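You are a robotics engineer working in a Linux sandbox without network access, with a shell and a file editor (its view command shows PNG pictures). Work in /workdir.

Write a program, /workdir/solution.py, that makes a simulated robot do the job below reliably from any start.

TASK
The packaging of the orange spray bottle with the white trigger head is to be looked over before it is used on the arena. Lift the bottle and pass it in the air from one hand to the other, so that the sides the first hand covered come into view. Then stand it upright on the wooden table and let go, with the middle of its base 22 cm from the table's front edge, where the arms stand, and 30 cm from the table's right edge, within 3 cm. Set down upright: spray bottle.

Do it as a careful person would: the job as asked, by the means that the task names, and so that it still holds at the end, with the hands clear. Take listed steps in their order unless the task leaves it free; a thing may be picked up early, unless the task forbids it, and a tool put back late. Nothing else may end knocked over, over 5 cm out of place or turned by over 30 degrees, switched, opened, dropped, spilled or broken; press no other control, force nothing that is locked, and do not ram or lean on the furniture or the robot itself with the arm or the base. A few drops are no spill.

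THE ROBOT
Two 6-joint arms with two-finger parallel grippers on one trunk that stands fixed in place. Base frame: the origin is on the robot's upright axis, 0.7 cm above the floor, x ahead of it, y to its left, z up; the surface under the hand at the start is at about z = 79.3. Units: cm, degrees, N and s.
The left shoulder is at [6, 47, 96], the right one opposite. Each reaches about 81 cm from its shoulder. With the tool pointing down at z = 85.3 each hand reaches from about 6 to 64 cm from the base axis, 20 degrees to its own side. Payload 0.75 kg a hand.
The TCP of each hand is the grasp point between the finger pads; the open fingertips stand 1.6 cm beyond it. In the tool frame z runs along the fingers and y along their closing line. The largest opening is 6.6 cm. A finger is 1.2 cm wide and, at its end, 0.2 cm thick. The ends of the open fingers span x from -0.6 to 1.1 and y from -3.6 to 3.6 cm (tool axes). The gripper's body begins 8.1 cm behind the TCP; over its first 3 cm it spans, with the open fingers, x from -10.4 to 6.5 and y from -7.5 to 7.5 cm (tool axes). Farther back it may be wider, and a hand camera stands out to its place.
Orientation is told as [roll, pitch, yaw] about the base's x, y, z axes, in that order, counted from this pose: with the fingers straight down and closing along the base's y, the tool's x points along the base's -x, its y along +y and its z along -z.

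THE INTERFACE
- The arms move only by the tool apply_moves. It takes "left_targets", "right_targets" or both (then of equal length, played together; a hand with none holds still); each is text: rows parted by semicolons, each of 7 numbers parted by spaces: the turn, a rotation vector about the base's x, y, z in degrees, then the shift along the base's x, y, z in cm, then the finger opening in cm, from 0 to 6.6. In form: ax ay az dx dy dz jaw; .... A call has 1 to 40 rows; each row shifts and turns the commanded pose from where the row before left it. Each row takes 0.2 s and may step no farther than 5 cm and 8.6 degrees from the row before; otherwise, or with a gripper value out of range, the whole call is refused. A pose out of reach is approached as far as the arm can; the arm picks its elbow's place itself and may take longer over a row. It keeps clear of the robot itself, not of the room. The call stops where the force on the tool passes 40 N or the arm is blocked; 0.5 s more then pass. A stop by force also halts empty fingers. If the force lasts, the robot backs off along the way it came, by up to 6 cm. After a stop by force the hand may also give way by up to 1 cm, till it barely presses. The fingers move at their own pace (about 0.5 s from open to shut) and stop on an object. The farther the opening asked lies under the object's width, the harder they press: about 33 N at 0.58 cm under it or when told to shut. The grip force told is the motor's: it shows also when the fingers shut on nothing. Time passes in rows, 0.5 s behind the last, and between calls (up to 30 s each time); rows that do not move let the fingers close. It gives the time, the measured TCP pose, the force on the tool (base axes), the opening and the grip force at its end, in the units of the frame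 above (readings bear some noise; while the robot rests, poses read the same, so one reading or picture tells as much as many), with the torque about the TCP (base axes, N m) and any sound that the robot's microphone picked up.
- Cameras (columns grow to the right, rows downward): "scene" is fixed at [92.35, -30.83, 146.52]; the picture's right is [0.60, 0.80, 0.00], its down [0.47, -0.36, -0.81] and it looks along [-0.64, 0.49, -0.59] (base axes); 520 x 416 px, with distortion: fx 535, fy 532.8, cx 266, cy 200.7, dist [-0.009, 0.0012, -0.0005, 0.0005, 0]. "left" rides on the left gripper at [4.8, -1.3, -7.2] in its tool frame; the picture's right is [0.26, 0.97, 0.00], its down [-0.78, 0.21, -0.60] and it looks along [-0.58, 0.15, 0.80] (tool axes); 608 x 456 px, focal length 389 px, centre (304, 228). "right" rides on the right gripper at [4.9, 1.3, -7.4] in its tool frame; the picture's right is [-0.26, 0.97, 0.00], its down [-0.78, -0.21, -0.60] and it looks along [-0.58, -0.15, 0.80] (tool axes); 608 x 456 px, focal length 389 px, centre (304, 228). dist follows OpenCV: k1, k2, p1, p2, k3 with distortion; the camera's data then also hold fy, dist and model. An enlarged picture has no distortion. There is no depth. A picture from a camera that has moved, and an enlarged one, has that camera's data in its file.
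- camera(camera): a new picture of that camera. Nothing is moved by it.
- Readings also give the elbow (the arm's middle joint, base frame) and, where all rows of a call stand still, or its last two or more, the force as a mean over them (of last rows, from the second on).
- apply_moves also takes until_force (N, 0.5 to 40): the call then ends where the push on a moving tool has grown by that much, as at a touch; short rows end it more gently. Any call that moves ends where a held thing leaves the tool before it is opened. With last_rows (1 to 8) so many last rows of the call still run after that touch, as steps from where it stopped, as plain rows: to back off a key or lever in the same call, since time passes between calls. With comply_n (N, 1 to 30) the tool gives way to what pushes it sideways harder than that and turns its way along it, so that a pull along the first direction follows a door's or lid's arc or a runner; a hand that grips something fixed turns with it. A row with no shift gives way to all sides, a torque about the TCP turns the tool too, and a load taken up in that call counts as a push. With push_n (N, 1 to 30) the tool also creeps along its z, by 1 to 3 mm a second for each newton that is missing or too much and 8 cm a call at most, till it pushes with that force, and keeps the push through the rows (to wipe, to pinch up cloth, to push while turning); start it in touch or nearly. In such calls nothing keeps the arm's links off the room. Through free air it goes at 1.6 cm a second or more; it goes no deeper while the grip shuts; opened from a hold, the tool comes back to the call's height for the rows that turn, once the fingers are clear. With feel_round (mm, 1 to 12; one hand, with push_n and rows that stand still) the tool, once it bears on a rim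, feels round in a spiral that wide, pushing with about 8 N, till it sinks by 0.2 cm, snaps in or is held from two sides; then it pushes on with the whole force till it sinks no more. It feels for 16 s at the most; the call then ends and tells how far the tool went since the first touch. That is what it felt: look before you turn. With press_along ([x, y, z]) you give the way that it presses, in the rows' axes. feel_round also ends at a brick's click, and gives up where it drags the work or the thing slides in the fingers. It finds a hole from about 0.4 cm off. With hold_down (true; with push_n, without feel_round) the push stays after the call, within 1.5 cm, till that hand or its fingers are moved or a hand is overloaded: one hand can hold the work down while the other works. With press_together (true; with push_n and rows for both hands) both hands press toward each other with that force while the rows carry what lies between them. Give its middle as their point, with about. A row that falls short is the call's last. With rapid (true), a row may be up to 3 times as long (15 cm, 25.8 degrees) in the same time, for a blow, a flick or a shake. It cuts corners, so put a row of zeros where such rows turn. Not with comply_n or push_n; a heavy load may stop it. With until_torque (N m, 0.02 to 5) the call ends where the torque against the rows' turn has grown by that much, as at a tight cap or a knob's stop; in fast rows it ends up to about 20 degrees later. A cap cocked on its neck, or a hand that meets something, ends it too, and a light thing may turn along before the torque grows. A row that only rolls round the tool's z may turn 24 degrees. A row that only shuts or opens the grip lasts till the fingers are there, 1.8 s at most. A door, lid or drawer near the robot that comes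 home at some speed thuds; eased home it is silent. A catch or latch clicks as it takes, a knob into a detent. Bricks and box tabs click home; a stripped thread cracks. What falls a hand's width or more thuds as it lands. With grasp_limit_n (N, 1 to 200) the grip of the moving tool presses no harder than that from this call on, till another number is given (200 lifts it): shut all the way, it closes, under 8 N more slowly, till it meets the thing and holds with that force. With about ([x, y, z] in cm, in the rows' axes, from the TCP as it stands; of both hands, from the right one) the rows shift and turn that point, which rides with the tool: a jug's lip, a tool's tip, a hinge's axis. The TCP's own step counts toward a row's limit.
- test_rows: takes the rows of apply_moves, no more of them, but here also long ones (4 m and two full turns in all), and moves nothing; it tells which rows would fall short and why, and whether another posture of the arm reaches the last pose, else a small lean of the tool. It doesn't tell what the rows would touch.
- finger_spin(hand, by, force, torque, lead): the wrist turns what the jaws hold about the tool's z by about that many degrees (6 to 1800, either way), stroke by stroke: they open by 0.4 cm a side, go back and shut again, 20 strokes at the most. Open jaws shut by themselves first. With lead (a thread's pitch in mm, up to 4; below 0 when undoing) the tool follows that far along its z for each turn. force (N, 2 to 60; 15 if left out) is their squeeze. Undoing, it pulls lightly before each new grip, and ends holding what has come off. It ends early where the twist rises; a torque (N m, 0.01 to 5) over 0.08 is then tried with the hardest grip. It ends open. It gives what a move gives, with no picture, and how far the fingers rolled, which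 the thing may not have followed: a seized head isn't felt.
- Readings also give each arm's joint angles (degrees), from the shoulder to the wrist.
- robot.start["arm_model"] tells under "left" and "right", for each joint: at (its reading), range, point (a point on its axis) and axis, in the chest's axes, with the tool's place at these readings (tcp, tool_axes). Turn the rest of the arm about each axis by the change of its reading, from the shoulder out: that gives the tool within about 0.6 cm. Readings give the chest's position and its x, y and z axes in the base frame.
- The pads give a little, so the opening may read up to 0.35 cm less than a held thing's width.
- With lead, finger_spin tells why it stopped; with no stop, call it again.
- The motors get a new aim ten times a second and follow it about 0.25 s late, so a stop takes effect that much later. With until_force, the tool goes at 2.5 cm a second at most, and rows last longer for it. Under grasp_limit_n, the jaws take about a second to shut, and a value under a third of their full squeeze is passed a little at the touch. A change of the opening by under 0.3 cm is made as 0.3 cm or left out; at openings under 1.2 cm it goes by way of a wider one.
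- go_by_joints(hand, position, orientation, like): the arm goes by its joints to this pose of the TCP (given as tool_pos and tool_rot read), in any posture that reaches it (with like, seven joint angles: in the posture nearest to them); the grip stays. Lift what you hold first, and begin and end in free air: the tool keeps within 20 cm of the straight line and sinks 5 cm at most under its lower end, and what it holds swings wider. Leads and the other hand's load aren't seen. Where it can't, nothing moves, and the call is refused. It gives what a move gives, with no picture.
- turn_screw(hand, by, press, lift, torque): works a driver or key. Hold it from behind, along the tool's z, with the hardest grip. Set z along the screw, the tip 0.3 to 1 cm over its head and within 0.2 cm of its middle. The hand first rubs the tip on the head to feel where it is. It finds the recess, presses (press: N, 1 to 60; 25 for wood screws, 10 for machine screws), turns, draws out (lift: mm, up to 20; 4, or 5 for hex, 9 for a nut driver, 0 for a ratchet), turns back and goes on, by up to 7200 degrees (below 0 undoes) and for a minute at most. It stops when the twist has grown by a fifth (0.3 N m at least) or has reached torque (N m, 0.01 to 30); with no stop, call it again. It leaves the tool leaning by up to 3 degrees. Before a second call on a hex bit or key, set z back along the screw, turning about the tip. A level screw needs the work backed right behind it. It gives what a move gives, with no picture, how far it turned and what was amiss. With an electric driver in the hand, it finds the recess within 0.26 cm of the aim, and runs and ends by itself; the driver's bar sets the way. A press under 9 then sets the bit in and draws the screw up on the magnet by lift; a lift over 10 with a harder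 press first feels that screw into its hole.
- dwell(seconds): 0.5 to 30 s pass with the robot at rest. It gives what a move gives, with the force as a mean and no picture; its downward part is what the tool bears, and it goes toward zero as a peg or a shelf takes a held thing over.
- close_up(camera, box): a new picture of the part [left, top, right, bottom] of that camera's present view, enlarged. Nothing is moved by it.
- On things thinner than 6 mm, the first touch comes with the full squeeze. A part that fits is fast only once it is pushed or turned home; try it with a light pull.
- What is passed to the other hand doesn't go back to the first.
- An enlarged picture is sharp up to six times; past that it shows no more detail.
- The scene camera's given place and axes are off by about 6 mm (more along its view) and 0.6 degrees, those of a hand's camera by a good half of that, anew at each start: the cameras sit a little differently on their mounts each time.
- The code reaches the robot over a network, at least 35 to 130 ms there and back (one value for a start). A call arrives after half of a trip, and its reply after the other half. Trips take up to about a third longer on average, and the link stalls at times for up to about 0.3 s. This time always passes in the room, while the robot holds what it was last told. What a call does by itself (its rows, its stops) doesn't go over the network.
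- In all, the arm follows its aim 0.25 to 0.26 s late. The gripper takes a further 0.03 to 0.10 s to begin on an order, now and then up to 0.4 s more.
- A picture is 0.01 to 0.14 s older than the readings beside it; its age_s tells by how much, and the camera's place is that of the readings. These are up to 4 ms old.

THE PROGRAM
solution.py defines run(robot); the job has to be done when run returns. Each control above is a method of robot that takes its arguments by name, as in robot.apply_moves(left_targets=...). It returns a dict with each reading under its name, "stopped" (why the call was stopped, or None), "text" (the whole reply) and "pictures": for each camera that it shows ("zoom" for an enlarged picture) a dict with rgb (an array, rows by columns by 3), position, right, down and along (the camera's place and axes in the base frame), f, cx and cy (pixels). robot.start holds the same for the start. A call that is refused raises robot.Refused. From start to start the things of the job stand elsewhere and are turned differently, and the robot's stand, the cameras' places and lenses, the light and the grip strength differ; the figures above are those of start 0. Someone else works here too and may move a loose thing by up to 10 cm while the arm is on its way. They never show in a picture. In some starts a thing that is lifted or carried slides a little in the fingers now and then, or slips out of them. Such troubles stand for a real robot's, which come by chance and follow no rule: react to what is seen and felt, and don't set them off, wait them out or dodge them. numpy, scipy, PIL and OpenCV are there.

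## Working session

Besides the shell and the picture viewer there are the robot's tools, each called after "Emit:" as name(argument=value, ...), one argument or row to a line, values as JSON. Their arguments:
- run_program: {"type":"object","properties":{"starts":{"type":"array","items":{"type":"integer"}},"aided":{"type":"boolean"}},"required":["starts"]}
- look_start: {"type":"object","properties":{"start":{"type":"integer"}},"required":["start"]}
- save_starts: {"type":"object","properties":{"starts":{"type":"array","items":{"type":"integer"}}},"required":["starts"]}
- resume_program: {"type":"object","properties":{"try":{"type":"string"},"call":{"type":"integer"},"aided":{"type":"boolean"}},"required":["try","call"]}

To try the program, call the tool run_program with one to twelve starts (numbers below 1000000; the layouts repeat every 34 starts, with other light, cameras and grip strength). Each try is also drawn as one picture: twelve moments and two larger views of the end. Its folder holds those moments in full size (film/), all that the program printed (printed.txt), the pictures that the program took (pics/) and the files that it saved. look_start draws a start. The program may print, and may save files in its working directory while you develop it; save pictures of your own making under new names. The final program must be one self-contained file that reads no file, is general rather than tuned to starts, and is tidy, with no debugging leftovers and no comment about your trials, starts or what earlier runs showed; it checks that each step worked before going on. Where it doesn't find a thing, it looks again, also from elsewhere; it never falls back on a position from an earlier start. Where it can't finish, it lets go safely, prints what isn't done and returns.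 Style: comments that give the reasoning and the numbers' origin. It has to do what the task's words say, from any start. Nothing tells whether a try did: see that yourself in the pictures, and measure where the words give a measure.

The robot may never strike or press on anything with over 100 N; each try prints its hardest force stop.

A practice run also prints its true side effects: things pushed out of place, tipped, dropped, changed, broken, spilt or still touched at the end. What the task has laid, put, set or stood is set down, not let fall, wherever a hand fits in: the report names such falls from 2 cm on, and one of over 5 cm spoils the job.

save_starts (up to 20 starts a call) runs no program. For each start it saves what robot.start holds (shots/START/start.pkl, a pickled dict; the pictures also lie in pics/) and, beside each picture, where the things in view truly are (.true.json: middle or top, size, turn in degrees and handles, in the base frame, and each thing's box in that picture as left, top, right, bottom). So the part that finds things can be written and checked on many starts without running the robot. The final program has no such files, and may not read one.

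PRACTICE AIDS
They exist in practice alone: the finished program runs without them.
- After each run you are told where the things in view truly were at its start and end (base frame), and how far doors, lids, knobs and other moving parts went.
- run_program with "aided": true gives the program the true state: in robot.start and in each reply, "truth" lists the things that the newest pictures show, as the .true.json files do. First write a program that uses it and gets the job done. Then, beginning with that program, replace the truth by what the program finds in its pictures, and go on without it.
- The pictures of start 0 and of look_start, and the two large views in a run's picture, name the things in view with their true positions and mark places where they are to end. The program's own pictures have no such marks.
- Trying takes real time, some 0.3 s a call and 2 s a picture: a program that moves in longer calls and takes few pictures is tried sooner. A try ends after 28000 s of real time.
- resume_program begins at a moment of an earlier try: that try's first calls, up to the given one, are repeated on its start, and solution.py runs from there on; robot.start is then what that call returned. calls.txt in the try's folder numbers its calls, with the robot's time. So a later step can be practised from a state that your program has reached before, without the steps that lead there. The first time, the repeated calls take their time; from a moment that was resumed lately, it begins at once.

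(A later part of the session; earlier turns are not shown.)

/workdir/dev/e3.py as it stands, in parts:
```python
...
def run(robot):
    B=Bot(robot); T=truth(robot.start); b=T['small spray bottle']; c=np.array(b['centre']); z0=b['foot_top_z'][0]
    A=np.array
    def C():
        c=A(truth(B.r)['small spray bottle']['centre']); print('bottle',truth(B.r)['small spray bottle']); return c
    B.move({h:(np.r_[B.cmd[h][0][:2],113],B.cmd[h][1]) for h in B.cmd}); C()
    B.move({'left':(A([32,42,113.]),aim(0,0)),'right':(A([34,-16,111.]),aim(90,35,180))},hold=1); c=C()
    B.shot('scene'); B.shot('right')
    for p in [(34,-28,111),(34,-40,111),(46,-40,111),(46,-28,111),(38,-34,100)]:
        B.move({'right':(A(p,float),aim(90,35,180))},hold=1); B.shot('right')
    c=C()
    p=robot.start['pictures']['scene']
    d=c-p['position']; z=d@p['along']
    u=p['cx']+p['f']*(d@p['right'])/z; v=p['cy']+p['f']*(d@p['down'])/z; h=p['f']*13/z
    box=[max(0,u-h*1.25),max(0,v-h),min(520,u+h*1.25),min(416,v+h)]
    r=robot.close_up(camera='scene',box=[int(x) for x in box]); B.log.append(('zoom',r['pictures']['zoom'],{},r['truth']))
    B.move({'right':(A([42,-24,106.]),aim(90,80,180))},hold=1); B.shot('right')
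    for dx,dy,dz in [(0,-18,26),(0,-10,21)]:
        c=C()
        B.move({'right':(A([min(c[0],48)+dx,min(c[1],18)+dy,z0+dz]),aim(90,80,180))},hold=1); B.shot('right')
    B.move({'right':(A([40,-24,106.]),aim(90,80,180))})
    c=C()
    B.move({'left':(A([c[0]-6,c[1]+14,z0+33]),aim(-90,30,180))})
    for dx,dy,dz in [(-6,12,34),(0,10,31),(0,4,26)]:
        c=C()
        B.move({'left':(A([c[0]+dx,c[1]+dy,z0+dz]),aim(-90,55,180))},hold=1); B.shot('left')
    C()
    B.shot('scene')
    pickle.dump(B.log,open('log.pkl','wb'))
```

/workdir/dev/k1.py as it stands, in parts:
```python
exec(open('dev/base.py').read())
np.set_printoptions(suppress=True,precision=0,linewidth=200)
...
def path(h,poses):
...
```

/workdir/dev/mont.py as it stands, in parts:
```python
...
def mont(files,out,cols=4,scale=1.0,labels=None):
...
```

Emit:
run_program(
  starts=[0,1,3,4,6,8,10,12,13,15,22,32],
  aided=true,
)

```text
start 0: the program ran to its end; ended at 32 s after 30 calls; force stops 0; side effects: none; picture: runs/007_start0/film.png
truly, at the start (base frame, cm): small spray bottle middle [48.5, 9.0, 90.5], turned -86.0 degrees; table front strip top [38.7, 35.3, 79.3], turned -86.0 degrees; blue armour brick middle [60.4, 61.5, 83.5], turned 29.0 degrees; trophy cup middle [61.5, -8.3, 84.5], turned -96.0 degrees; small spray bottle trigger middle [48.3, 12.1, 97.3], turned to -0.0 degrees (shut 0.0, open 20.0); green flipper toy robot rear wheels middle [60.8, 61.6, 80.4], turned to -0.0 degrees (shut 0.0, open 360.0); red score dial middle [64.1, -20.9, 81.0], turned to 0.0 degrees (shut 0.0, open 200.0); grey flywheel middle [63.8, 80.0, 83.7], turned to 0.0 degrees (shut 0.0, open 360.0); green flipper toy robot middle [64.0, 63.4, 81.2], turned 29.0 degrees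; blue score dial middle [64.6, -30.0, 81.0], turned to 0.0 degrees (shut 0.0, open 200.0); grey scoop of the green robot middle [65.5, 64.2, 81.7], turned to -0.0 degrees (shut 0.0, open 70.0)
truly, at the end (base frame, cm): small spray bottle middle [48.5, 9.0, 90.5], turned -86.0 degrees; table front strip top [38.7, 35.3, 79.3], turned -86.0 degrees; small spray bottle trigger middle [48.3, 12.1, 97.3], turned to -0.0 degrees (shut 0.0, open 20.0); blue armour brick middle [60.0, 24.1, 83.5], turned 14.0 degrees; white flipper toy robot rear wheels middle [60.4, 24.2, 80.4], turned to -0.0 degrees (shut 0.0, open 360.0); white flipper toy robot middle [64.0, 25.1, 81.2], turned 14.0 degrees; grey scoop of the white robot middle [65.6, 25.5, 81.7], turned to -0.0 degrees (shut 0.0, open 70.0); white flipper toy robot front wheels middle [64.7, 25.2, 80.4], turned to -0.0 degrees (shut 0.0, open 360.0); trophy cup middle [61.5, -8.3, 84.5], turned -96.0 degrees; sponge middle [77.7, 28.7, 80.9]
truly, parts that move: small spray bottle trigger turns from 0 (shut) to 20 (open) degrees: -0 at the start, -0 to -0 on the way, -0 at the end; green flipper toy robot rear wheels turns from 0 (shut) to 360 (open) degrees: -0 at the start, -0 to -0 on the way, -0 at the end; red score dial turns from 0 (shut) to 200 (open) degrees: 0 at the start, 0 to 0 on the way, 0 at the end; grey flywheel turns from 0 (shut) to 360 (open) degrees: 0 at the start, 0 to 0 on the way, 0 at the end; blue score dial turns from 0 (shut) to 200 (open) degrees: 0 at the start, 0 to 0 on the way, 0 at the end; grey scoop of the green robot turns from 0 (shut) to 70 (open) degrees: -0 at the start, -0 to -0 on the way, -0 at the end; white flipper toy robot rear wheels turns from 0 (shut) to 360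 (open) degrees: -0 at the start, -0 to -0 on the way, -0 at the end; grey scoop of the white robot turns from 0 (shut) to 70 (open) degrees: -0 at the start, -0 to -0 on the way, -0 at the end

start 1: the program ran to its end; ended at 30 s after 30 calls; force stops 0; side effects: none; picture: runs/007_start1/film.png
truly, at the start (base frame, cm): small spray bottle middle [52.7, 32.4, 91.1], turned -84.0 degrees; table front strip top [38.5, 37.3, 79.8], turned -84.0 degrees; trophy cup middle [63.4, -5.2, 85.1], turned -94.0 degrees
truly, at the end (base frame, cm): small spray bottle middle [52.7, 32.4, 91.1], turned -84.0 degrees; table front strip top [38.5, 37.3, 79.8], turned -84.0 degrees; small spray bottle trigger middle [52.3, 35.5, 97.9], turned to -0.0 degrees (shut 0.0, open 20.0); blue armour brick middle [60.3, 27.2, 84.0], turned 16.0 degrees; white flipper toy robot rear wheels middle [60.7, 27.3, 81.0], turned to -0.0 degrees (shut 0.0, open 360.0); white flipper toy robot middle [64.2, 28.3, 81.7], turned 16.0 degrees; grey scoop of the white robot middle [65.8, 28.8, 82.3], turned to -0.0 degrees (shut 0.0, open 70.0); white flipper toy robot front wheels middle [64.9, 28.5, 81.0], turned to -0.0 degrees (shut 0.0, open 360.0); sponge middle [77.7, 32.7, 81.5]; red score dial middle [66.6, -17.6, 81.5], turned to 0.0 degrees (shut 0.0, open 200.0); trophy cup middle [63.4, -5.2, 85.1], turned -94.0 degrees
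truly, parts that move: small spray bottle trigger turns from 0 (shut) to 20 (open) degrees: -0 at the start, -0 to -0 on the way, -0 at the end; red score dial turns from 0 (shut) to 200 (open) degrees: 0 at the start, 0 to 0 on the way, 0 at the end; blue score dial turns from 0 (shut) to 200 (open) degrees: 0 at the start, 0 to 0 on the way, 0 at the end; white flipper toy robot rear wheels turns from 0 (shut) to 360 (open) degrees: -0 at the start, -0 to -0 on the way, -0 at the end; grey scoop of the white robot turns from 0 (shut) to 70 (open) degrees: -0 at the start, -0 to -0 on the way, -0 at the end; white flipper toy robot front wheels turns from 0 (shut) to 360 (open) degrees: -0 at the start, -0 to -0 on the way, -0 at the end; grey scoop of the green robot turns from 0 (shut) to 70 (open) degrees: -0 at the start, -0 to -0 on the way, -0 at the end; green flipper toy robot front wheels turns from 0 (shut) to 360 (open) degrees: -0 at the start, -0 to -0 on the way, -0 at the end

start 3: the program ran to its end; ended at 28 s after 30 calls; force stops 0; side effects: none; picture: runs/007_start3/film.png
truly, at the start (base frame, cm): small spray bottle middle [51.3, 1.3, 90.8], turned -90.0 degrees; table front strip top [37.5, 31.7, 79.5], turned -90.0 degrees; small spray bottle trigger middle [51.3, 4.4, 97.6], turned to -0.0 degrees (shut 0.0, open 20.0); blue armour brick middle [58.1, 19.3, 83.7], turned 10.0 degrees; white flipper toy robot rear wheels middle [58.5, 19.4, 80.7], turned to -0.0 degrees (shut 0.0, open 360.0); white flipper toy robot middle [62.1, 20.0, 81.4], turned 10.0 degrees; grey scoop of the white robot middle [63.8, 20.3, 82.0], turned to -0.0 degrees (shut 0.0, open 70.0); trophy cup middle [57.7, -13.2, 84.8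], turned -100.0 degrees; red score dial middle [59.6, -25.9, 81.2], turned to 0.0 degrees (shut 0.0, open 200.0); blue score dial middle [59.6, -35.0, 81.2], turned to 0.0 degrees (shut 0.0, open 200.0)
truly, at the end (base frame, cm): small spray bottle middle [51.3, 1.3, 90.8], turned -90.0 degrees; table front strip top [37.5, 31.7, 79.5], turned -90.0 degrees; small spray bottle trigger middle [51.3, 4.4, 97.6], turned to -0.0 degrees (shut 0.0, open 20.0); white flipper toy robot rear wheels middle [58.5, 19.4, 80.7], turned to -0.0 degrees (shut 0.0, open 360.0); white flipper toy robot middle [62.1, 20.0, 81.4], turned 10.0 degrees; trophy cup middle [57.7, -13.2, 84.8], turned -100.0 degrees; grey scoop of the white robot middle [63.8, 20.3, 82.0], turned to -0.0 degrees (shut 0.0, open 70.0); red score dial middle [59.6, -25.9, 81.2], turned to 0.0 degrees (shut 0.0, open 200.0); white flipper toy robot front wheels middle [62.8, 20.1, 80.7], turned to -0.0 degrees (shut 0.0, open 360.0); sponge middle [76.0, 22.9, 81.2]; kitchen timer middle [86.1, 15.0, 81.3], turned -80.0 degrees
truly, parts that move: small spray bottle trigger turns from 0 (shut) to 20 (open) degrees: -0 at the start, -0 to -0 on the way, -0 at the end; white flipper toy robot rear wheels turns from 0 (shut) to 360 (open) degrees: -0 at the start, -0 to -0 on the way, -0 at the end; grey scoop of the white robot turns from 0 (shut) to 70 (open) degrees: -0 at the start, -0 to -0 on the way, -0 at the end; red score dial turns from 0 (shut) to 200 (open) degrees: 0 at the start, 0 to 0 on the way, 0 at the end; blue score dial turns from 0 (shut) to 200 (open) degrees: 0 at the start, 0 to 0 on the way, 0 at the end; white flipper toy robot front wheels turns from 0 (shut) to 360 (open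) degrees: -0 at the start, -0 to -0 on the way, -0 at the end

start 4: the program ran to its end; ended at 30 s after 30 calls; force stops 0; side effects: none; picture: runs/007_start4/film.png
truly, at the start (base frame, cm): small spray bottle middle [36.1, 15.0, 90.6], turned -86.0 degrees; table front strip top [37.1, 32.9, 79.4], turned -86.0 degrees; small spray bottle trigger middle [35.9, 18.0, 97.4], turned to -0.0 degrees (shut 0.0, open 20.0); blue armour brick middle [58.5, 21.9, 83.6], turned 14.0 degrees; trophy cup middle [60.3, -10.5, 84.6], turned -96.0 degrees; white flipper toy robot rear wheels middle [58.9, 22.0, 80.5], turned to -0.0 degrees (shut 0.0, open 360.0); white flipper toy robot middle [62.5, 22.9, 81.3], turned 14.0 degrees; red score dial middle [63.0, -23.0, 81.1], turned to 0.0 degrees (shut 0.0, open 200.0); blue score dial middle [63.7, -32.1, 81.1], turned to 0.0 degrees (shut 0.0, open 200.0)
truly, at the end (base frame, cm): small spray bottle middle [36.1, 15.0, 90.6], turned -86.0 degrees; table front strip top [37.1, 32.9, 79.4], turned -86.0 degrees; small spray bottle trigger middle [35.9, 18.0, 97.4], turned to -0.0 degrees (shut 0.0, open 20.0); blue armour brick middle [58.5, 21.9, 83.6], turned 14.0 degrees; trophy cup middle [60.3, -10.5, 84.6], turned -96.0 degrees; white flipper toy robot rear wheels middle [58.9, 22.0, 80.5], turned to -0.0 degrees (shut 0.0, open 360.0); white flipper toy robot middle [62.5, 22.9, 81.3], turned 14.0 degrees; grey scoop of the white robot middle [64.1, 23.4, 81.8], turned to -0.0 degrees (shut 0.0, open 70.0); white flipper toy robot front wheels middle [63.2, 23.1, 80.5], turned to -0.0 degrees (shut 0.0, open 360.0)
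truly, parts that move: small spray bottle trigger turns from 0 (shut) to 20 (open) degrees: -0 at the start, -0 to -0 on the way, -0 at the end; white flipper toy robot rear wheels turns from 0 (shut) to 360 (open) degrees: -0 at the start, -0 to -0 on the way, -0 at the end; red score dial turns from 0 (shut) to 200 (open) degrees: 0 at the start, 0 to 0 on the way, 0 at the end; blue score dial turns from 0 (shut) to 200 (open) degrees: 0 at the start, 0 to 0 on the way, 0 at the end; grey scoop of the white robot turns from 0 (shut) to 70 (open) degrees: -0 at the start, -0 to -0 on the way, -0 at the end; white flipper toy robot front wheels turns from 0 (shut) to 360 (open) degrees: -0 at the start, -0 to -0 on the way, -0 at the end

start 6: the program ran to its end; ended at 29 s after 30 calls; force stops 0; side effects: none; picture: runs/007_start6/film.png
truly, at the start (base frame, cm): small spray bottle middle [43.9, 0.2, 90.9], turned -94.0 degrees; table front strip top [38.9, 26.5, 79.6], turned -94.0 degrees; blue armour brick middle [63.7, 49.7, 83.8], turned 21.0 degrees; trophy cup middle [56.0, -19.7, 84.9], turned -104.0 degrees; small spray bottle trigger middle [44.1, 3.2, 97.7], turned to -0.0 degrees (shut 0.0, open 20.0); grey flywheel middle [69.4, 67.6, 84.0], turned to 0.0 degrees (shut 0.0, open 360.0); red score dial middle [56.9, -32.5, 81.3], turned to 0.0 degrees (shut 0.0, open 200.0); green flipper toy robot middle [67.5, 51.2, 81.5], turned 21.0 degrees; blue score dial middle [56.3, -41.6, 81.3], turned to 0.0 degrees (shut 0.0, open 200.0)
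truly, at the end (base frame, cm): small spray bottle middle [43.9, 0.2, 90.9], turned -94.0 degrees; table front strip top [38.9, 26.5, 79.6], turned -94.0 degrees; small spray bottle trigger middle [44.1, 3.2, 97.7], turned to -0.0 degrees (shut 0.0, open 20.0); blue armour brick middle [58.6, 12.7, 83.8], turned 6.0 degrees; trophy cup middle [56.0, -19.7, 84.9], turned -104.0 degrees; white flipper toy robot rear wheels middle [59.0, 12.7, 80.8], turned to -0.0 degrees (shut 0.0, open 360.0); red score dial middle [56.9, -32.5, 81.3], turned to 0.0 degrees (shut 0.0, open 200.0); white flipper toy robot middle [62.7, 13.1, 81.5], turned 6.0 degrees; grey scoop of the white robot middle [64.3, 13.3, 82.1], turned to -0.0 degrees (shut 0.0, open 70.0); white flipper toy robot front wheels middle [63.4, 13.2, 80.8], turned to -0.0 degrees (shut 0.0, open 360.0); sponge middle [76.7, 15.1, 81.3]; index card middle [71.3, -37.7, 79.6], turned -91.0 degrees
truly, parts that move: small spray bottle trigger turns from 0 (shut) to 20 (open) degrees: -0 at the start, -0 to -0 on the way, -0 at the end; grey flywheel turns from 0 (shut) to 360 (open) degrees: 0 at the start, 0 to 0 on the way, 0 at the end; red score dial turns from 0 (shut) to 200 (open) degrees: 0 at the start, 0 to 0 on the way, 0 at the end; blue score dial turns from 0 (shut) to 200 (open) degrees: 0 at the start, 0 to 0 on the way, 0 at the end; white flipper toy robot rear wheels turns from 0 (shut) to 360 (open) degrees: -0 at the start, -0 to -0 on the way, -0 at the end; grey scoop of the white robot turns from 0 (shut) to 70 (open) degrees: -0 at the start, -0 to -0 on the way, -0 at the end; white flipper toy robot front wheels turns from 0 (shut) to 360 (open) degrees: -0 at the start, -0 to -0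 on the way, -0 at the end

start 8: the program ran to its end; ended at 30 s after 30 calls; force stops 0; side effects: none; picture: runs/007_start8/film.png
truly, at the start (base frame, cm): small spray bottle middle [35.1, 19.4, 90.8], turned -87.0 degrees; table front strip top [37.8, 33.3, 79.6], turned -87.0 degrees; small spray bottle trigger middle [35.0, 22.4, 97.6], turned to -0.0 degrees (shut 0.0, open 20.0); trophy cup middle [60.3, -10.5, 84.9], turned -97.0 degrees; blue armour brick middle [59.0, 21.9, 83.8], turned 13.0 degrees; red score dial middle [62.7, -23.1, 81.3], turned to 0.0 degrees (shut 0.0, open 200.0); white flipper toy robot rear wheels middle [59.4, 22.0, 80.8], turned to -0.0 degrees (shut 0.0, open 360.0); white flipper toy robot middle [63.0, 22.9, 81.5], turned 13.0 degrees; blue score dial middle [63.2, -32.2, 81.3], turned to 0.0 degrees (shut 0.0, open 200.0); grey scoop of the white robot middle [64.6, 23.3, 82.1], turned to -0.0 degrees (shut 0.0, open 70.0)
truly, at the end (base frame, cm): small spray bottle middle [35.1, 19.4, 90.8], turned -87.0 degrees; table front strip top [37.8, 33.3, 79.6], turned -87.0 degrees; small spray bottle trigger middle [35.0, 22.4, 97.6], turned to -0.0 degrees (shut 0.0, open 20.0); blue armour brick middle [59.0, 21.9, 83.8], turned 13.0 degrees; trophy cup middle [60.3, -10.5, 84.9], turned -97.0 degrees; red score dial middle [62.7, -23.1, 81.3], turned to 0.0 degrees (shut 0.0, open 200.0); white flipper toy robot rear wheels middle [59.4, 22.0, 80.8], turned to -0.0 degrees (shut 0.0, open 360.0); white flipper toy robot middle [63.0, 22.9, 81.5], turned 13.0 degrees; grey scoop of the white robot middle [64.6, 23.3, 82.1], turned to -0.0 degrees (shut 0.0, open 70.0); white flipper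 toy robot front wheels middle [63.7, 23.0, 80.8], turned to -0.0 degrees (shut 0.0, open 360.0)
truly, parts that move: small spray bottle trigger turns from 0 (shut) to 20 (open) degrees: -0 at the start, -0 to -0 on the way, -0 at the end; red score dial turns from 0 (shut) to 200 (open) degrees: 0 at the start, 0 to 0 on the way, 0 at the end; white flipper toy robot rear wheels turns from 0 (shut) to 360 (open) degrees: -0 at the start, -0 to -0 on the way, -0 at the end; blue score dial turns from 0 (shut) to 200 (open) degrees: 0 at the start, 0 to 0 on the way, 0 at the end; grey scoop of the white robot turns from 0 (shut) to 70 (open) degrees: -0 at the start, -0 to -0 on the way, -0 at the end; white flipper toy robot front wheels turns from 0 (shut) to 360 (open) degrees: -0 at the start, -0 to -0 on the way, -0 at the end

start 10: the program ran to its end; ended at 30 s after 30 calls; force stops 0; side effects: none; picture: runs/007_start10/film.png
truly, at the start (base frame, cm): small spray bottle middle [42.1, 24.3, 90.3], turned -91.0 degrees; table front strip top [35.5, 31.2, 79.1], turned -91.0 degrees; small spray bottle trigger middle [42.2, 27.3, 97.1], turned to -0.0 degrees (shut 0.0, open 20.0); blue armour brick middle [55.9, 18.4, 83.2], turned 9.0 degrees; trophy cup middle [55.0, -14.0, 84.3], turned -101.0 degrees; white flipper toy robot rear wheels middle [56.3, 18.5, 80.2], turned to -0.0 degrees (shut 0.0, open 360.0); white flipper toy robot middle [60.0, 19.1, 81.0], turned 9.0 degrees; grey scoop of the white robot middle [61.6, 19.4, 81.5], turned to -0.0 degrees (shut 0.0, open 70.0); white flipper toy robot front wheels middle [60.7, 19.2, 80.2], turned to -0.0 degrees (shut 0.0, open 360.0); red score dial middle [56.6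, -26.8, 80.8], turned to 0.0 degrees (shut 0.0, open 200.0)
truly, at the end (base frame, cm): small spray bottle middle [42.1, 24.3, 90.3], turned -91.0 degrees; table front strip top [35.5, 31.2, 79.1], turned -91.0 degrees; small spray bottle trigger middle [42.2, 27.3, 97.1], turned to -0.0 degrees (shut 0.0, open 20.0); trophy cup middle [55.0, -14.0, 84.3], turned -101.0 degrees; blue armour brick middle [55.9, 18.4, 83.2], turned 9.0 degrees; white flipper toy robot rear wheels middle [56.3, 18.5, 80.2], turned to -0.0 degrees (shut 0.0, open 360.0); white flipper toy robot middle [60.0, 19.1, 81.0], turned 9.0 degrees; grey scoop of the white robot middle [61.6, 19.4, 81.5], turned to -0.0 degrees (shut 0.0, open 70.0); white flipper toy robot front wheels middle [60.7, 19.2, 80.2], turned to -0.0 degrees (shut 0.0, open 360.0); sponge middle [73.9, 21.7, 80.7]
truly, parts that move: small spray bottle trigger turns from 0 (shut) to 20 (open) degrees: -0 at the start, -0 to -0 on the way, -0 at the end; white flipper toy robot rear wheels turns from 0 (shut) to 360 (open) degrees: -0 at the start, -0 to -0 on the way, -0 at the end; grey scoop of the white robot turns from 0 (shut) to 70 (open) degrees: -0 at the start, -0 to -0 on the way, -0 at the end; white flipper toy robot front wheels turns from 0 (shut) to 360 (open) degrees: -0 at the start, -0 to -0 on the way, -0 at the end; red score dial turns from 0 (shut) to 200 (open) degrees: 0 at the start, 0 to 0 on the way, 0 at the end; blue score dial turns from 0 (shut) to 200 (open) degrees: 0 at the start, 0 to 0 on the way, 0 at the end; green flipper toy robot rear wheels turns from 0 (shut) to 360 (open) degrees: -0 at the start, -0 to -0 on the way, -0 at the end; grey scoop of the green robot turns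 from 0 (shut) to 70 (open) degrees: -0 at the start, -0 to -0 on the way, -0 at the end

start 12: the program ran to its end; ended at 30 s after 30 calls; force stops 0; side effects: none; picture: runs/007_start12/film.png
truly, at the start (base frame, cm): small spray bottle middle [56.9, 25.4, 91.3], turned -88.0 degrees; table front strip top [44.1, 37.7, 80.0], turned -88.0 degrees; trophy cup middle [66.0, -6.4, 85.3], turned -98.0 degrees; red score dial middle [68.3, -19.1, 81.7], turned to 0.0 degrees (shut 0.0, open 200.0); small spray bottle trigger middle [56.8, 28.5, 98.1], turned to -0.0 degrees (shut 0.0, open 20.0); blue score dial middle [68.6, -28.2, 81.7], turned to 0.0 degrees (shut 0.0, open 200.0)
truly, at the end (base frame, cm): small spray bottle middle [56.9, 25.4, 91.3], turned -88.0 degrees; table front strip top [44.1, 37.7, 80.0], turned -88.0 degrees; small spray bottle trigger middle [56.8, 28.5, 98.1], turned to -0.0 degrees (shut 0.0, open 20.0); blue armour brick middle [65.1, 26.0, 84.2], turned 12.0 degrees; white flipper toy robot rear wheels middle [65.5, 26.1, 81.2], turned to -0.0 degrees (shut 0.0, open 360.0); white flipper toy robot middle [69.1, 26.9, 81.9], turned 12.0 degrees; grey scoop of the white robot middle [70.8, 27.3, 82.5], turned to -0.0 degrees (shut 0.0, open 70.0); white flipper toy robot front wheels middle [69.8, 27.1, 81.2], turned to -0.0 degrees (shut 0.0, open 360.0); sponge middle [82.9, 30.3, 81.7]; trophy cup middle [66.0, -6.4, 85.3], turned -98.0 degrees; blue armour brick middle [66.3, 63.4, 84.2], turned 27.0 degrees; green flipper toy robot rear wheels middle [66.6, 63.5, 81.2], turned to -0.0 degrees (shut 0.0, open 360.0); green flipper toy robot middle [69.9, 65.2, 81.9], turned 27.0 degrees
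truly, parts that move: red score dial turns from 0 (shut) to 200 (open) degrees: 0 at the start, 0 to 0 on the way, 0 at the end; small spray bottle trigger turns from 0 (shut) to 20 (open) degrees: -0 at the start, -0 to -0 on the way, -0 at the end; blue score dial turns from 0 (shut) to 200 (open) degrees: 0 at the start, 0 to 0 on the way, 0 at the end; white flipper toy robot rear wheels turns from 0 (shut) to 360 (open) degrees: -0 at the start, -0 to -0 on the way, -0 at the end; grey scoop of the white robot turns from 0 (shut) to 70 (open) degrees: -0 at the start, -0 to -0 on the way, -0 at the end; white flipper toy robot front wheels turns from 0 (shut) to 360 (open) degrees: -0 at the start, -0 to -0 on the way, -0 at the end; green flipper toy robot rear wheels turns from 0 (shut) to 360 (open) degrees: -0 at the start, -0 to -0 on the way, -0 at the end

start 13: the program ran to its end; ended at 30 s after 30 calls; force stops 0; side effects: none; picture: runs/007_start13/film.png
truly, at the start (base frame, cm): small spray bottle middle [54.7, 4.4, 91.4], turned -84.0 degrees; table front strip top [42.5, 21.3, 80.2], turned -84.0 degrees; yellow armour brick middle [61.1, 68.2, 84.3], turned -14.0 degrees; small spray bottle trigger middle [54.4, 7.5, 98.2], turned to -0.0 degrees (shut 0.0, open 20.0); grey flywheel middle [65.4, 67.2, 84.6], turned to 0.0 degrees (shut 0.0, open 360.0); red spinner toy robot middle [64.5, 67.4, 82.3], turned -14.0 degrees; thin black rod middle [63.6, 80.3, 80.4], turned -84.0 degrees; green flipper toy robot middle [66.4, 50.6, 82.1], turned 31.0 degrees; grey scoop of the green robot middle [67.8, 51.5, 82.6], turned to -0.0 degrees (shut 0.0, open 70.0); trophy cup middle [67.3, -21.2, 85.4], turned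 -94.0 degrees
truly, at the end (base frame, cm): small spray bottle middle [54.7, 4.4, 91.4], turned -84.0 degrees; table front strip top [42.5, 21.3, 80.2], turned -84.0 degrees; small spray bottle trigger middle [54.4, 7.5, 98.2], turned to -0.0 degrees (shut 0.0, open 20.0); blue armour brick middle [64.3, 11.2, 84.3], turned 16.0 degrees; white flipper toy robot rear wheels middle [64.6, 11.3, 81.3], turned to -0.0 degrees (shut 0.0, open 360.0); white flipper toy robot middle [68.2, 12.3, 82.1], turned 16.0 degrees; grey scoop of the white robot middle [69.8, 12.8, 82.6], turned to -0.0 degrees (shut 0.0, open 70.0); white flipper toy robot front wheels middle [68.9, 12.5, 81.3], turned to -0.0 degrees (shut 0.0, open 360.0); trophy cup middle [67.3, -21.2, 85.4], turned -94.0 degrees; sponge middle [81.7, 16.6, 81.8]; red score dial middle [70.5, -33.6, 81.9], turned to 0.0 degrees (shut 0.0, open 200.0); blue score dial middle [71.5, -42.7, 81.9], turned to 0.0 degrees (shut 0.0, open 200.0)
truly, parts that move: small spray bottle trigger turns from 0 (shut) to 20 (open) degrees: -0 at the start, -0 to -0 on the way, -0 at the end; grey flywheel turns from 0 (shut) to 360 (open) degrees: 0 at the start, 0 to 0 on the way, 0 at the end; grey scoop of the green robot turns from 0 (shut) to 70 (open) degrees: -0 at the start, -0 to -0 on the way, -0 at the end; red score dial turns from 0 (shut) to 200 (open) degrees: 0 at the start, 0 to 0 on the way, 0 at the end; blue score dial turns from 0 (shut) to 200 (open) degrees: 0 at the start, 0 to 0 on the way, 0 at the end; white flipper toy robot rear wheels turns from 0 (shut) to 360 (open) degrees: -0 at the start, -0 to -0 on the way, -0 at the end; grey scoop of the white robot turns from 0 (shut) to 70 (open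) degrees: -0 at the start, -0 to -0 on the way, -0 at the end; white flipper toy robot front wheels turns from 0 (shut) to 360 (open) degrees: -0 at the start, -0 to -0 on the way, -0 at the end

start 15: the program ran to its end; ended at 30 s after 30 calls; force stops 0; side effects: none; picture: runs/007_start15/film.png
truly, at the start (base frame, cm): small spray bottle middle [36.9, 13.5, 90.8], turned -84.0 degrees; table front strip top [36.6, 38.3, 79.6], turned -84.0 degrees; small spray bottle trigger middle [36.6, 16.5, 97.6], turned to -0.0 degrees (shut 0.0, open 20.0); blue armour brick middle [58.3, 27.9, 83.7], turned 16.0 degrees; white flipper toy robot rear wheels middle [58.7, 28.0, 80.7], turned to -0.0 degrees (shut 0.0, open 360.0); trophy cup middle [60.9, -4.5, 84.8], turned -94.0 degrees; white flipper toy robot middle [62.2, 29.0, 81.5], turned 16.0 degrees; grey scoop of the white robot middle [63.9, 29.4, 82.0], turned to -0.0 degrees (shut 0.0, open 70.0); red score dial middle [63.9, -17.0, 81.3], turned to 0.0 degrees (shut 0.0, open 200.0); blue score dial middle [64.8, -26.1, 81.3], turned to 0.0 degrees (shut 0.0, open 200.0)
truly, at the end (base frame, cm): small spray bottle middle [36.9, 13.5, 90.8], turned -84.0 degrees; small spray bottle trigger middle [36.6, 16.5, 97.6], turned to -0.0 degrees (shut 0.0, open 20.0); red score dial middle [63.9, -17.0, 81.3], turned to 0.0 degrees (shut 0.0, open 200.0); blue score dial middle [64.8, -26.1, 81.3], turned to 0.0 degrees (shut 0.0, open 200.0); white flipper toy robot rear wheels middle [58.7, 28.0, 80.7], turned to -0.0 degrees (shut 0.0, open 360.0); trophy cup middle [60.9, -4.5, 84.8], turned -94.0 degrees; white flipper toy robot middle [62.2, 29.0, 81.5], turned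 16.0 degrees
truly, parts that move: small spray bottle trigger turns from 0 (shut) to 20 (open) degrees: -0 at the start, -0 to -0 on the way, -0 at the end; white flipper toy robot rear wheels turns from 0 (shut) to 360 (open) degrees: -0 at the start, -0 to -0 on the way, -0 at the end; grey scoop of the white robot turns from 0 (shut) to 70 (open) degrees: -0 at the start, -0 to -0 on the way, -0 at the end; red score dial turns from 0 (shut) to 200 (open) degrees: 0 at the start, 0 to 0 on the way, 0 at the end; blue score dial turns from 0 (shut) to 200 (open) degrees: 0 at the start, 0 to 0 on the way, 0 at the end; white flipper toy robot front wheels turns from 0 (shut) to 360 (open) degrees: -0 at the start, -0 to -0 on the way, -0 at the end

start 22: the program ran to its end; ended at 31 s after 30 calls; force stops 0; side effects: none; picture: runs/007_start22/film.png
truly, at the start (base frame, cm): small spray bottle middle [41.3, 9.9, 91.0], turned -85.0 degrees; table front strip top [39.8, 17.1, 79.8], turned -85.0 degrees; small spray bottle trigger middle [41.0, 13.0, 97.8], turned to -0.0 degrees (shut 0.0, open 20.0); trophy cup middle [63.6, -26.0, 85.0], turned -95.0 degrees; blue armour brick middle [61.3, 6.4, 83.9], turned 15.0 degrees; red score dial middle [66.5, -38.5, 81.5], turned to 0.0 degrees (shut 0.0, open 200.0); white flipper toy robot rear wheels middle [61.7, 6.5, 80.9], turned to -0.0 degrees (shut 0.0, open 360.0); white flipper toy robot middle [65.3, 7.4, 81.7], turned 15.0 degrees
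truly, at the end (base frame, cm): small spray bottle middle [41.3, 9.9, 91.0], turned -85.0 degrees; table front strip top [39.8, 17.1, 79.8], turned -85.0 degrees; small spray bottle trigger middle [41.0, 13.0, 97.8], turned to -0.0 degrees (shut 0.0, open 20.0); blue armour brick middle [61.3, 6.4, 83.9], turned 15.0 degrees; trophy cup middle [63.6, -26.0, 85.0], turned -95.0 degrees; white flipper toy robot rear wheels middle [61.7, 6.5, 80.9], turned to -0.0 degrees (shut 0.0, open 360.0); white flipper toy robot middle [65.3, 7.4, 81.7], turned 15.0 degrees; grey scoop of the white robot middle [66.9, 7.9, 82.2], turned to -0.0 degrees (shut 0.0, open 70.0); white flipper toy robot front wheels middle [66.0, 7.6, 80.9], turned to -0.0 degrees (shut 0.0, open 360.0); blue armour brick middle [60.8, 43.7, 83.9], turned 30.0 degrees; green flipper toy robot rear wheels middle [61.1, 43.9, 80.9], turned to -0.0 degrees (shut 0.0, open 360.0)
truly, parts that move: small spray bottle trigger turns from 0 (shut) to 20 (open) degrees: -0 at the start, -0 to -0 on the way, -0 at the end; red score dial turns from 0 (shut) to 200 (open) degrees: 0 at the start, 0 to 0 on the way, 0 at the end; white flipper toy robot rear wheels turns from 0 (shut) to 360 (open) degrees: -0 at the start, -0 to -0 on the way, -0 at the end; green flipper toy robot rear wheels turns from 0 (shut) to 360 (open) degrees: -0 at the start, -0 to -0 on the way, -0 at the end; grey scoop of the white robot turns from 0 (shut) to 70 (open) degrees: -0 at the start, -0 to -0 on the way, -0 at the end; white flipper toy robot front wheels turns from 0 (shut) to 360 (open) degrees: -0 at the start, -0 to -0 on the way, -0 at the end

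start 32: the program ran to its end; ended at 28 s after 30 calls; force stops 0; side effects: none; picture: runs/007_start32/film.png
truly, at the start (base frame, cm): small spray bottle middle [47.1, 2.0, 90.2], turned -97.0 degrees; table front strip top [45.4, 21.2, 79.0], turned -97.0 degrees; small spray bottle trigger middle [47.4, 5.1, 97.0], turned to -0.0 degrees (shut 0.0, open 20.0); blue armour brick middle [64.4, 6.3, 83.2], turned 3.0 degrees; white flipper toy robot rear wheels middle [64.8, 6.4, 80.2], turned to -0.0 degrees (shut 0.0, open 360.0); white flipper toy robot middle [68.4, 6.6, 80.9], turned 3.0 degrees; white flipper toy robot front wheels middle [69.1, 6.6, 80.2], turned to -0.0 degrees (shut 0.0, open 360.0); grey scoop of the white robot middle [70.1, 6.7, 81.5], turned to -0.0 degrees (shut 0.0, open 70.0); trophy cup middle [59.9, -25.8, 84.3], turned -107.0 degrees
truly, at the end (base frame, cm): small spray bottle middle [47.1, 2.0, 90.2], turned -97.0 degrees; table front strip top [45.4, 21.2, 79.0], turned -97.0 degrees; small spray bottle trigger middle [47.4, 5.1, 97.0], turned to -0.0 degrees (shut 0.0, open 20.0); blue armour brick middle [64.4, 6.3, 83.2], turned 3.0 degrees; trophy cup middle [59.9, -25.8, 84.3], turned -107.0 degrees; white flipper toy robot rear wheels middle [64.8, 6.4, 80.2], turned to -0.0 degrees (shut 0.0, open 360.0); white flipper toy robot middle [68.4, 6.6, 80.9], turned 3.0 degrees; grey scoop of the white robot middle [70.1, 6.7, 81.5], turned to -0.0 degrees (shut 0.0, open 70.0); white flipper toy robot front wheels middle [69.1, 6.6, 80.2], turned to -0.0 degrees (shut 0.0, open 360.0)
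truly, parts that move: small spray bottle trigger turns from 0 (shut) to 20 (open) degrees: -0 at the start, -0 to -0 on the way, -0 at the end; white flipper toy robot rear wheels turns from 0 (shut) to 360 (open) degrees: -0 at the start, -0 to -0 on the way, -0 at the end; white flipper toy robot front wheels turns from 0 (shut) to 360 (open) degrees: -0 at the start, -0 to -0 on the way, -0 at the end; grey scoop of the white robot turns from 0 (shut) to 70 (open) degrees: -0 at the start, -0 to -0 on the way, -0 at the end; red score dial turns from 0 (shut) to 200 (open) degrees: 0 at the start, 0 to 0 on the way, 0 at the end; blue score dial turns from 0 (shut) to 200 (open) degrees: 0 at the start, 0 to 0 on the way, 0 at the end
```

```bash
cd /workdir; cat > dev/rect.py <<'E'
exec(open('dev/base.py').read())
L=pickle.load(open('runs/006_start2/log.pkl','rb'))
ims=[l for l in L if l[0]=='left']
out=[]
for k in (0,1):
    c,p,r,T=ims[k]; b=[t for t in T if t['name']=='small spray bottle'][0]
    a=np.radians(b['yaw']+180); n=np.array([np.cos(a),np.sin(a),0])
    S=36
    u,v=np.meshgrid(np.arange(-9,9,1/S),np.arange(26,-3,-1/S))
    X=np.array([*b['centre'][:2],b['foot_top_z'][0]])+u[...,None]*n+v[...,None]*np.array([0,0,1])
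    d=X-p['position']; z=d@p['along']
    im=cv2.remap(p['rgb'],(p['cx']+p['f']*(d@p['right'])/z).astype('f4'),(p['cy']+p['f']*(d@p['down'])/z).astype('f4'),cv2.INTER_CUBIC)[...,::-1].copy()
    for i in range(-9,9):
        for j in range(-2,26):
            cv2.circle(im,((i+9)*S,(26-j)*S),1,(255,255,0),-1)
    for j in range(0,26,2): cv2.putText(im,str(j),(2,(26-j)*S),0,0.5,(0,255,255))
    for i in range(-8,9,2): cv2.putText(im,str(i),((i+9)*S,im.shape[0]-5),0,0.5,(0,255,255))
    out.append(im)
cv2.imwrite('dev/m1.png',np.hstack(out))
E
python3 dev/rect.py
```

```text
(no output)
```

View /workdir/dev/m1.png

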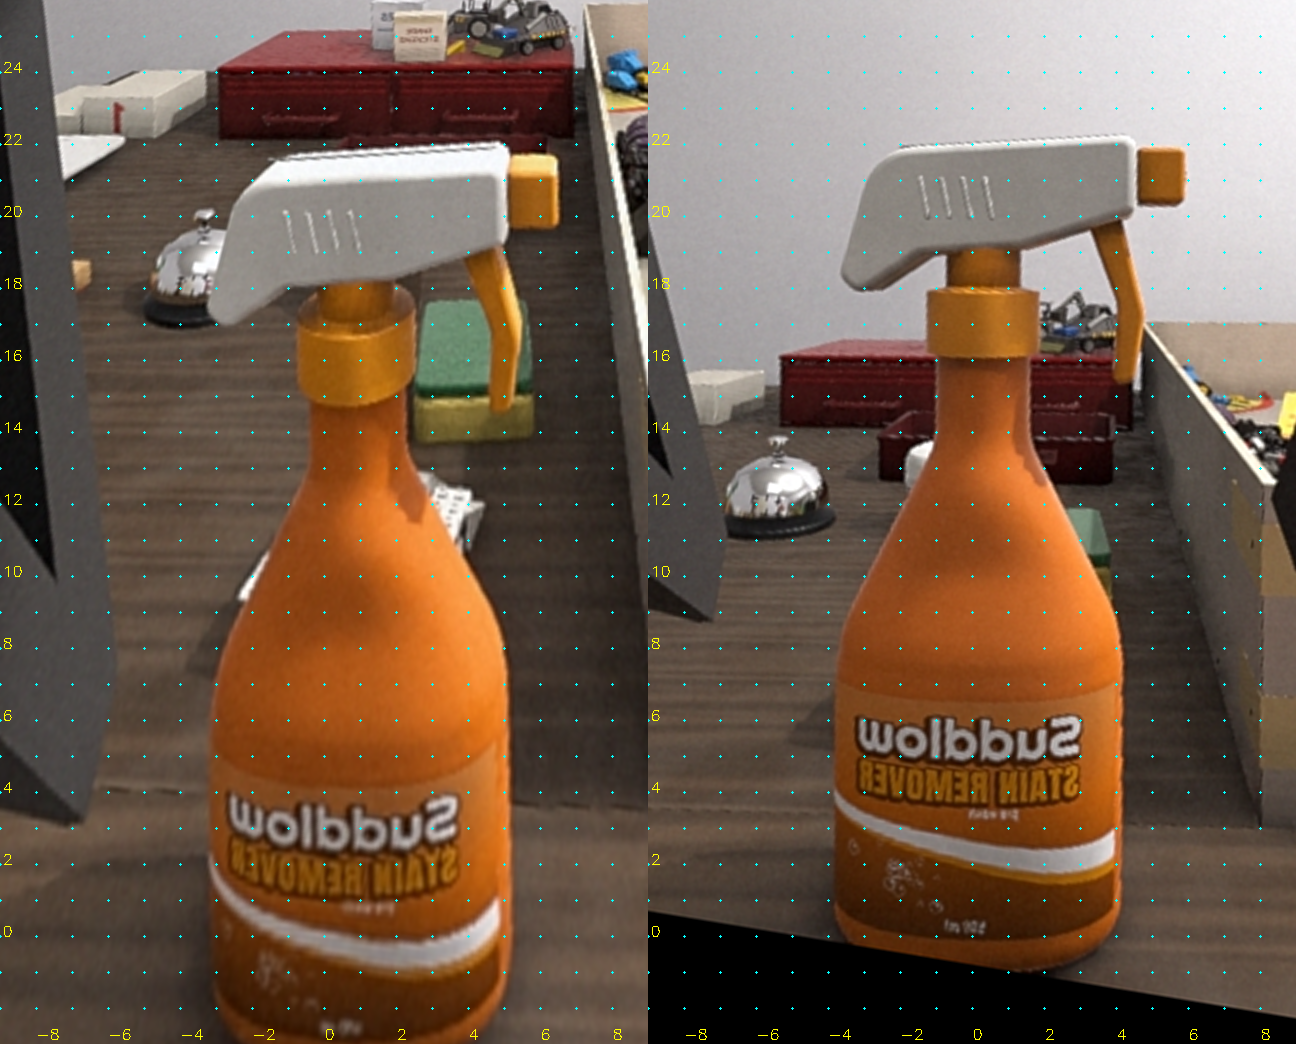

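```bash
cd /workdir; cat > dev/col.py <<'E'
import pickle,glob,numpy as np,cv2,sys
sys.path.insert(0,'dev'); from mont import mont
ims=[]
for s,k in [(0,-2),(1,-3),(3,7),(4,-2),(6,-2),(8,10),(10,7),(12,-3),(13,9),(15,-2),(22,7),(32,-2)]:
    L=pickle.load(open(f'runs/007_start{s}/log.pkl','rb'))
    im=L[k][1]['rgb']; f=cv2.GaussianBlur(im.astype('f4'),(0,0),1.0)
    sat=(f[...,0]-f[...,2])/(np.maximum(f[...,0],f[...,2])+15)
    ims+= [im[...,::-1].copy(), cv2.applyColorMap(np.clip((sat+0.2)/1.2*255,0,255).astype('u1'),cv2.COLORMAP_TURBO)]
mont(ims,'dev/m1.png',6,0.52)
E
python3 dev/col.py
```

```text
(no output)
```

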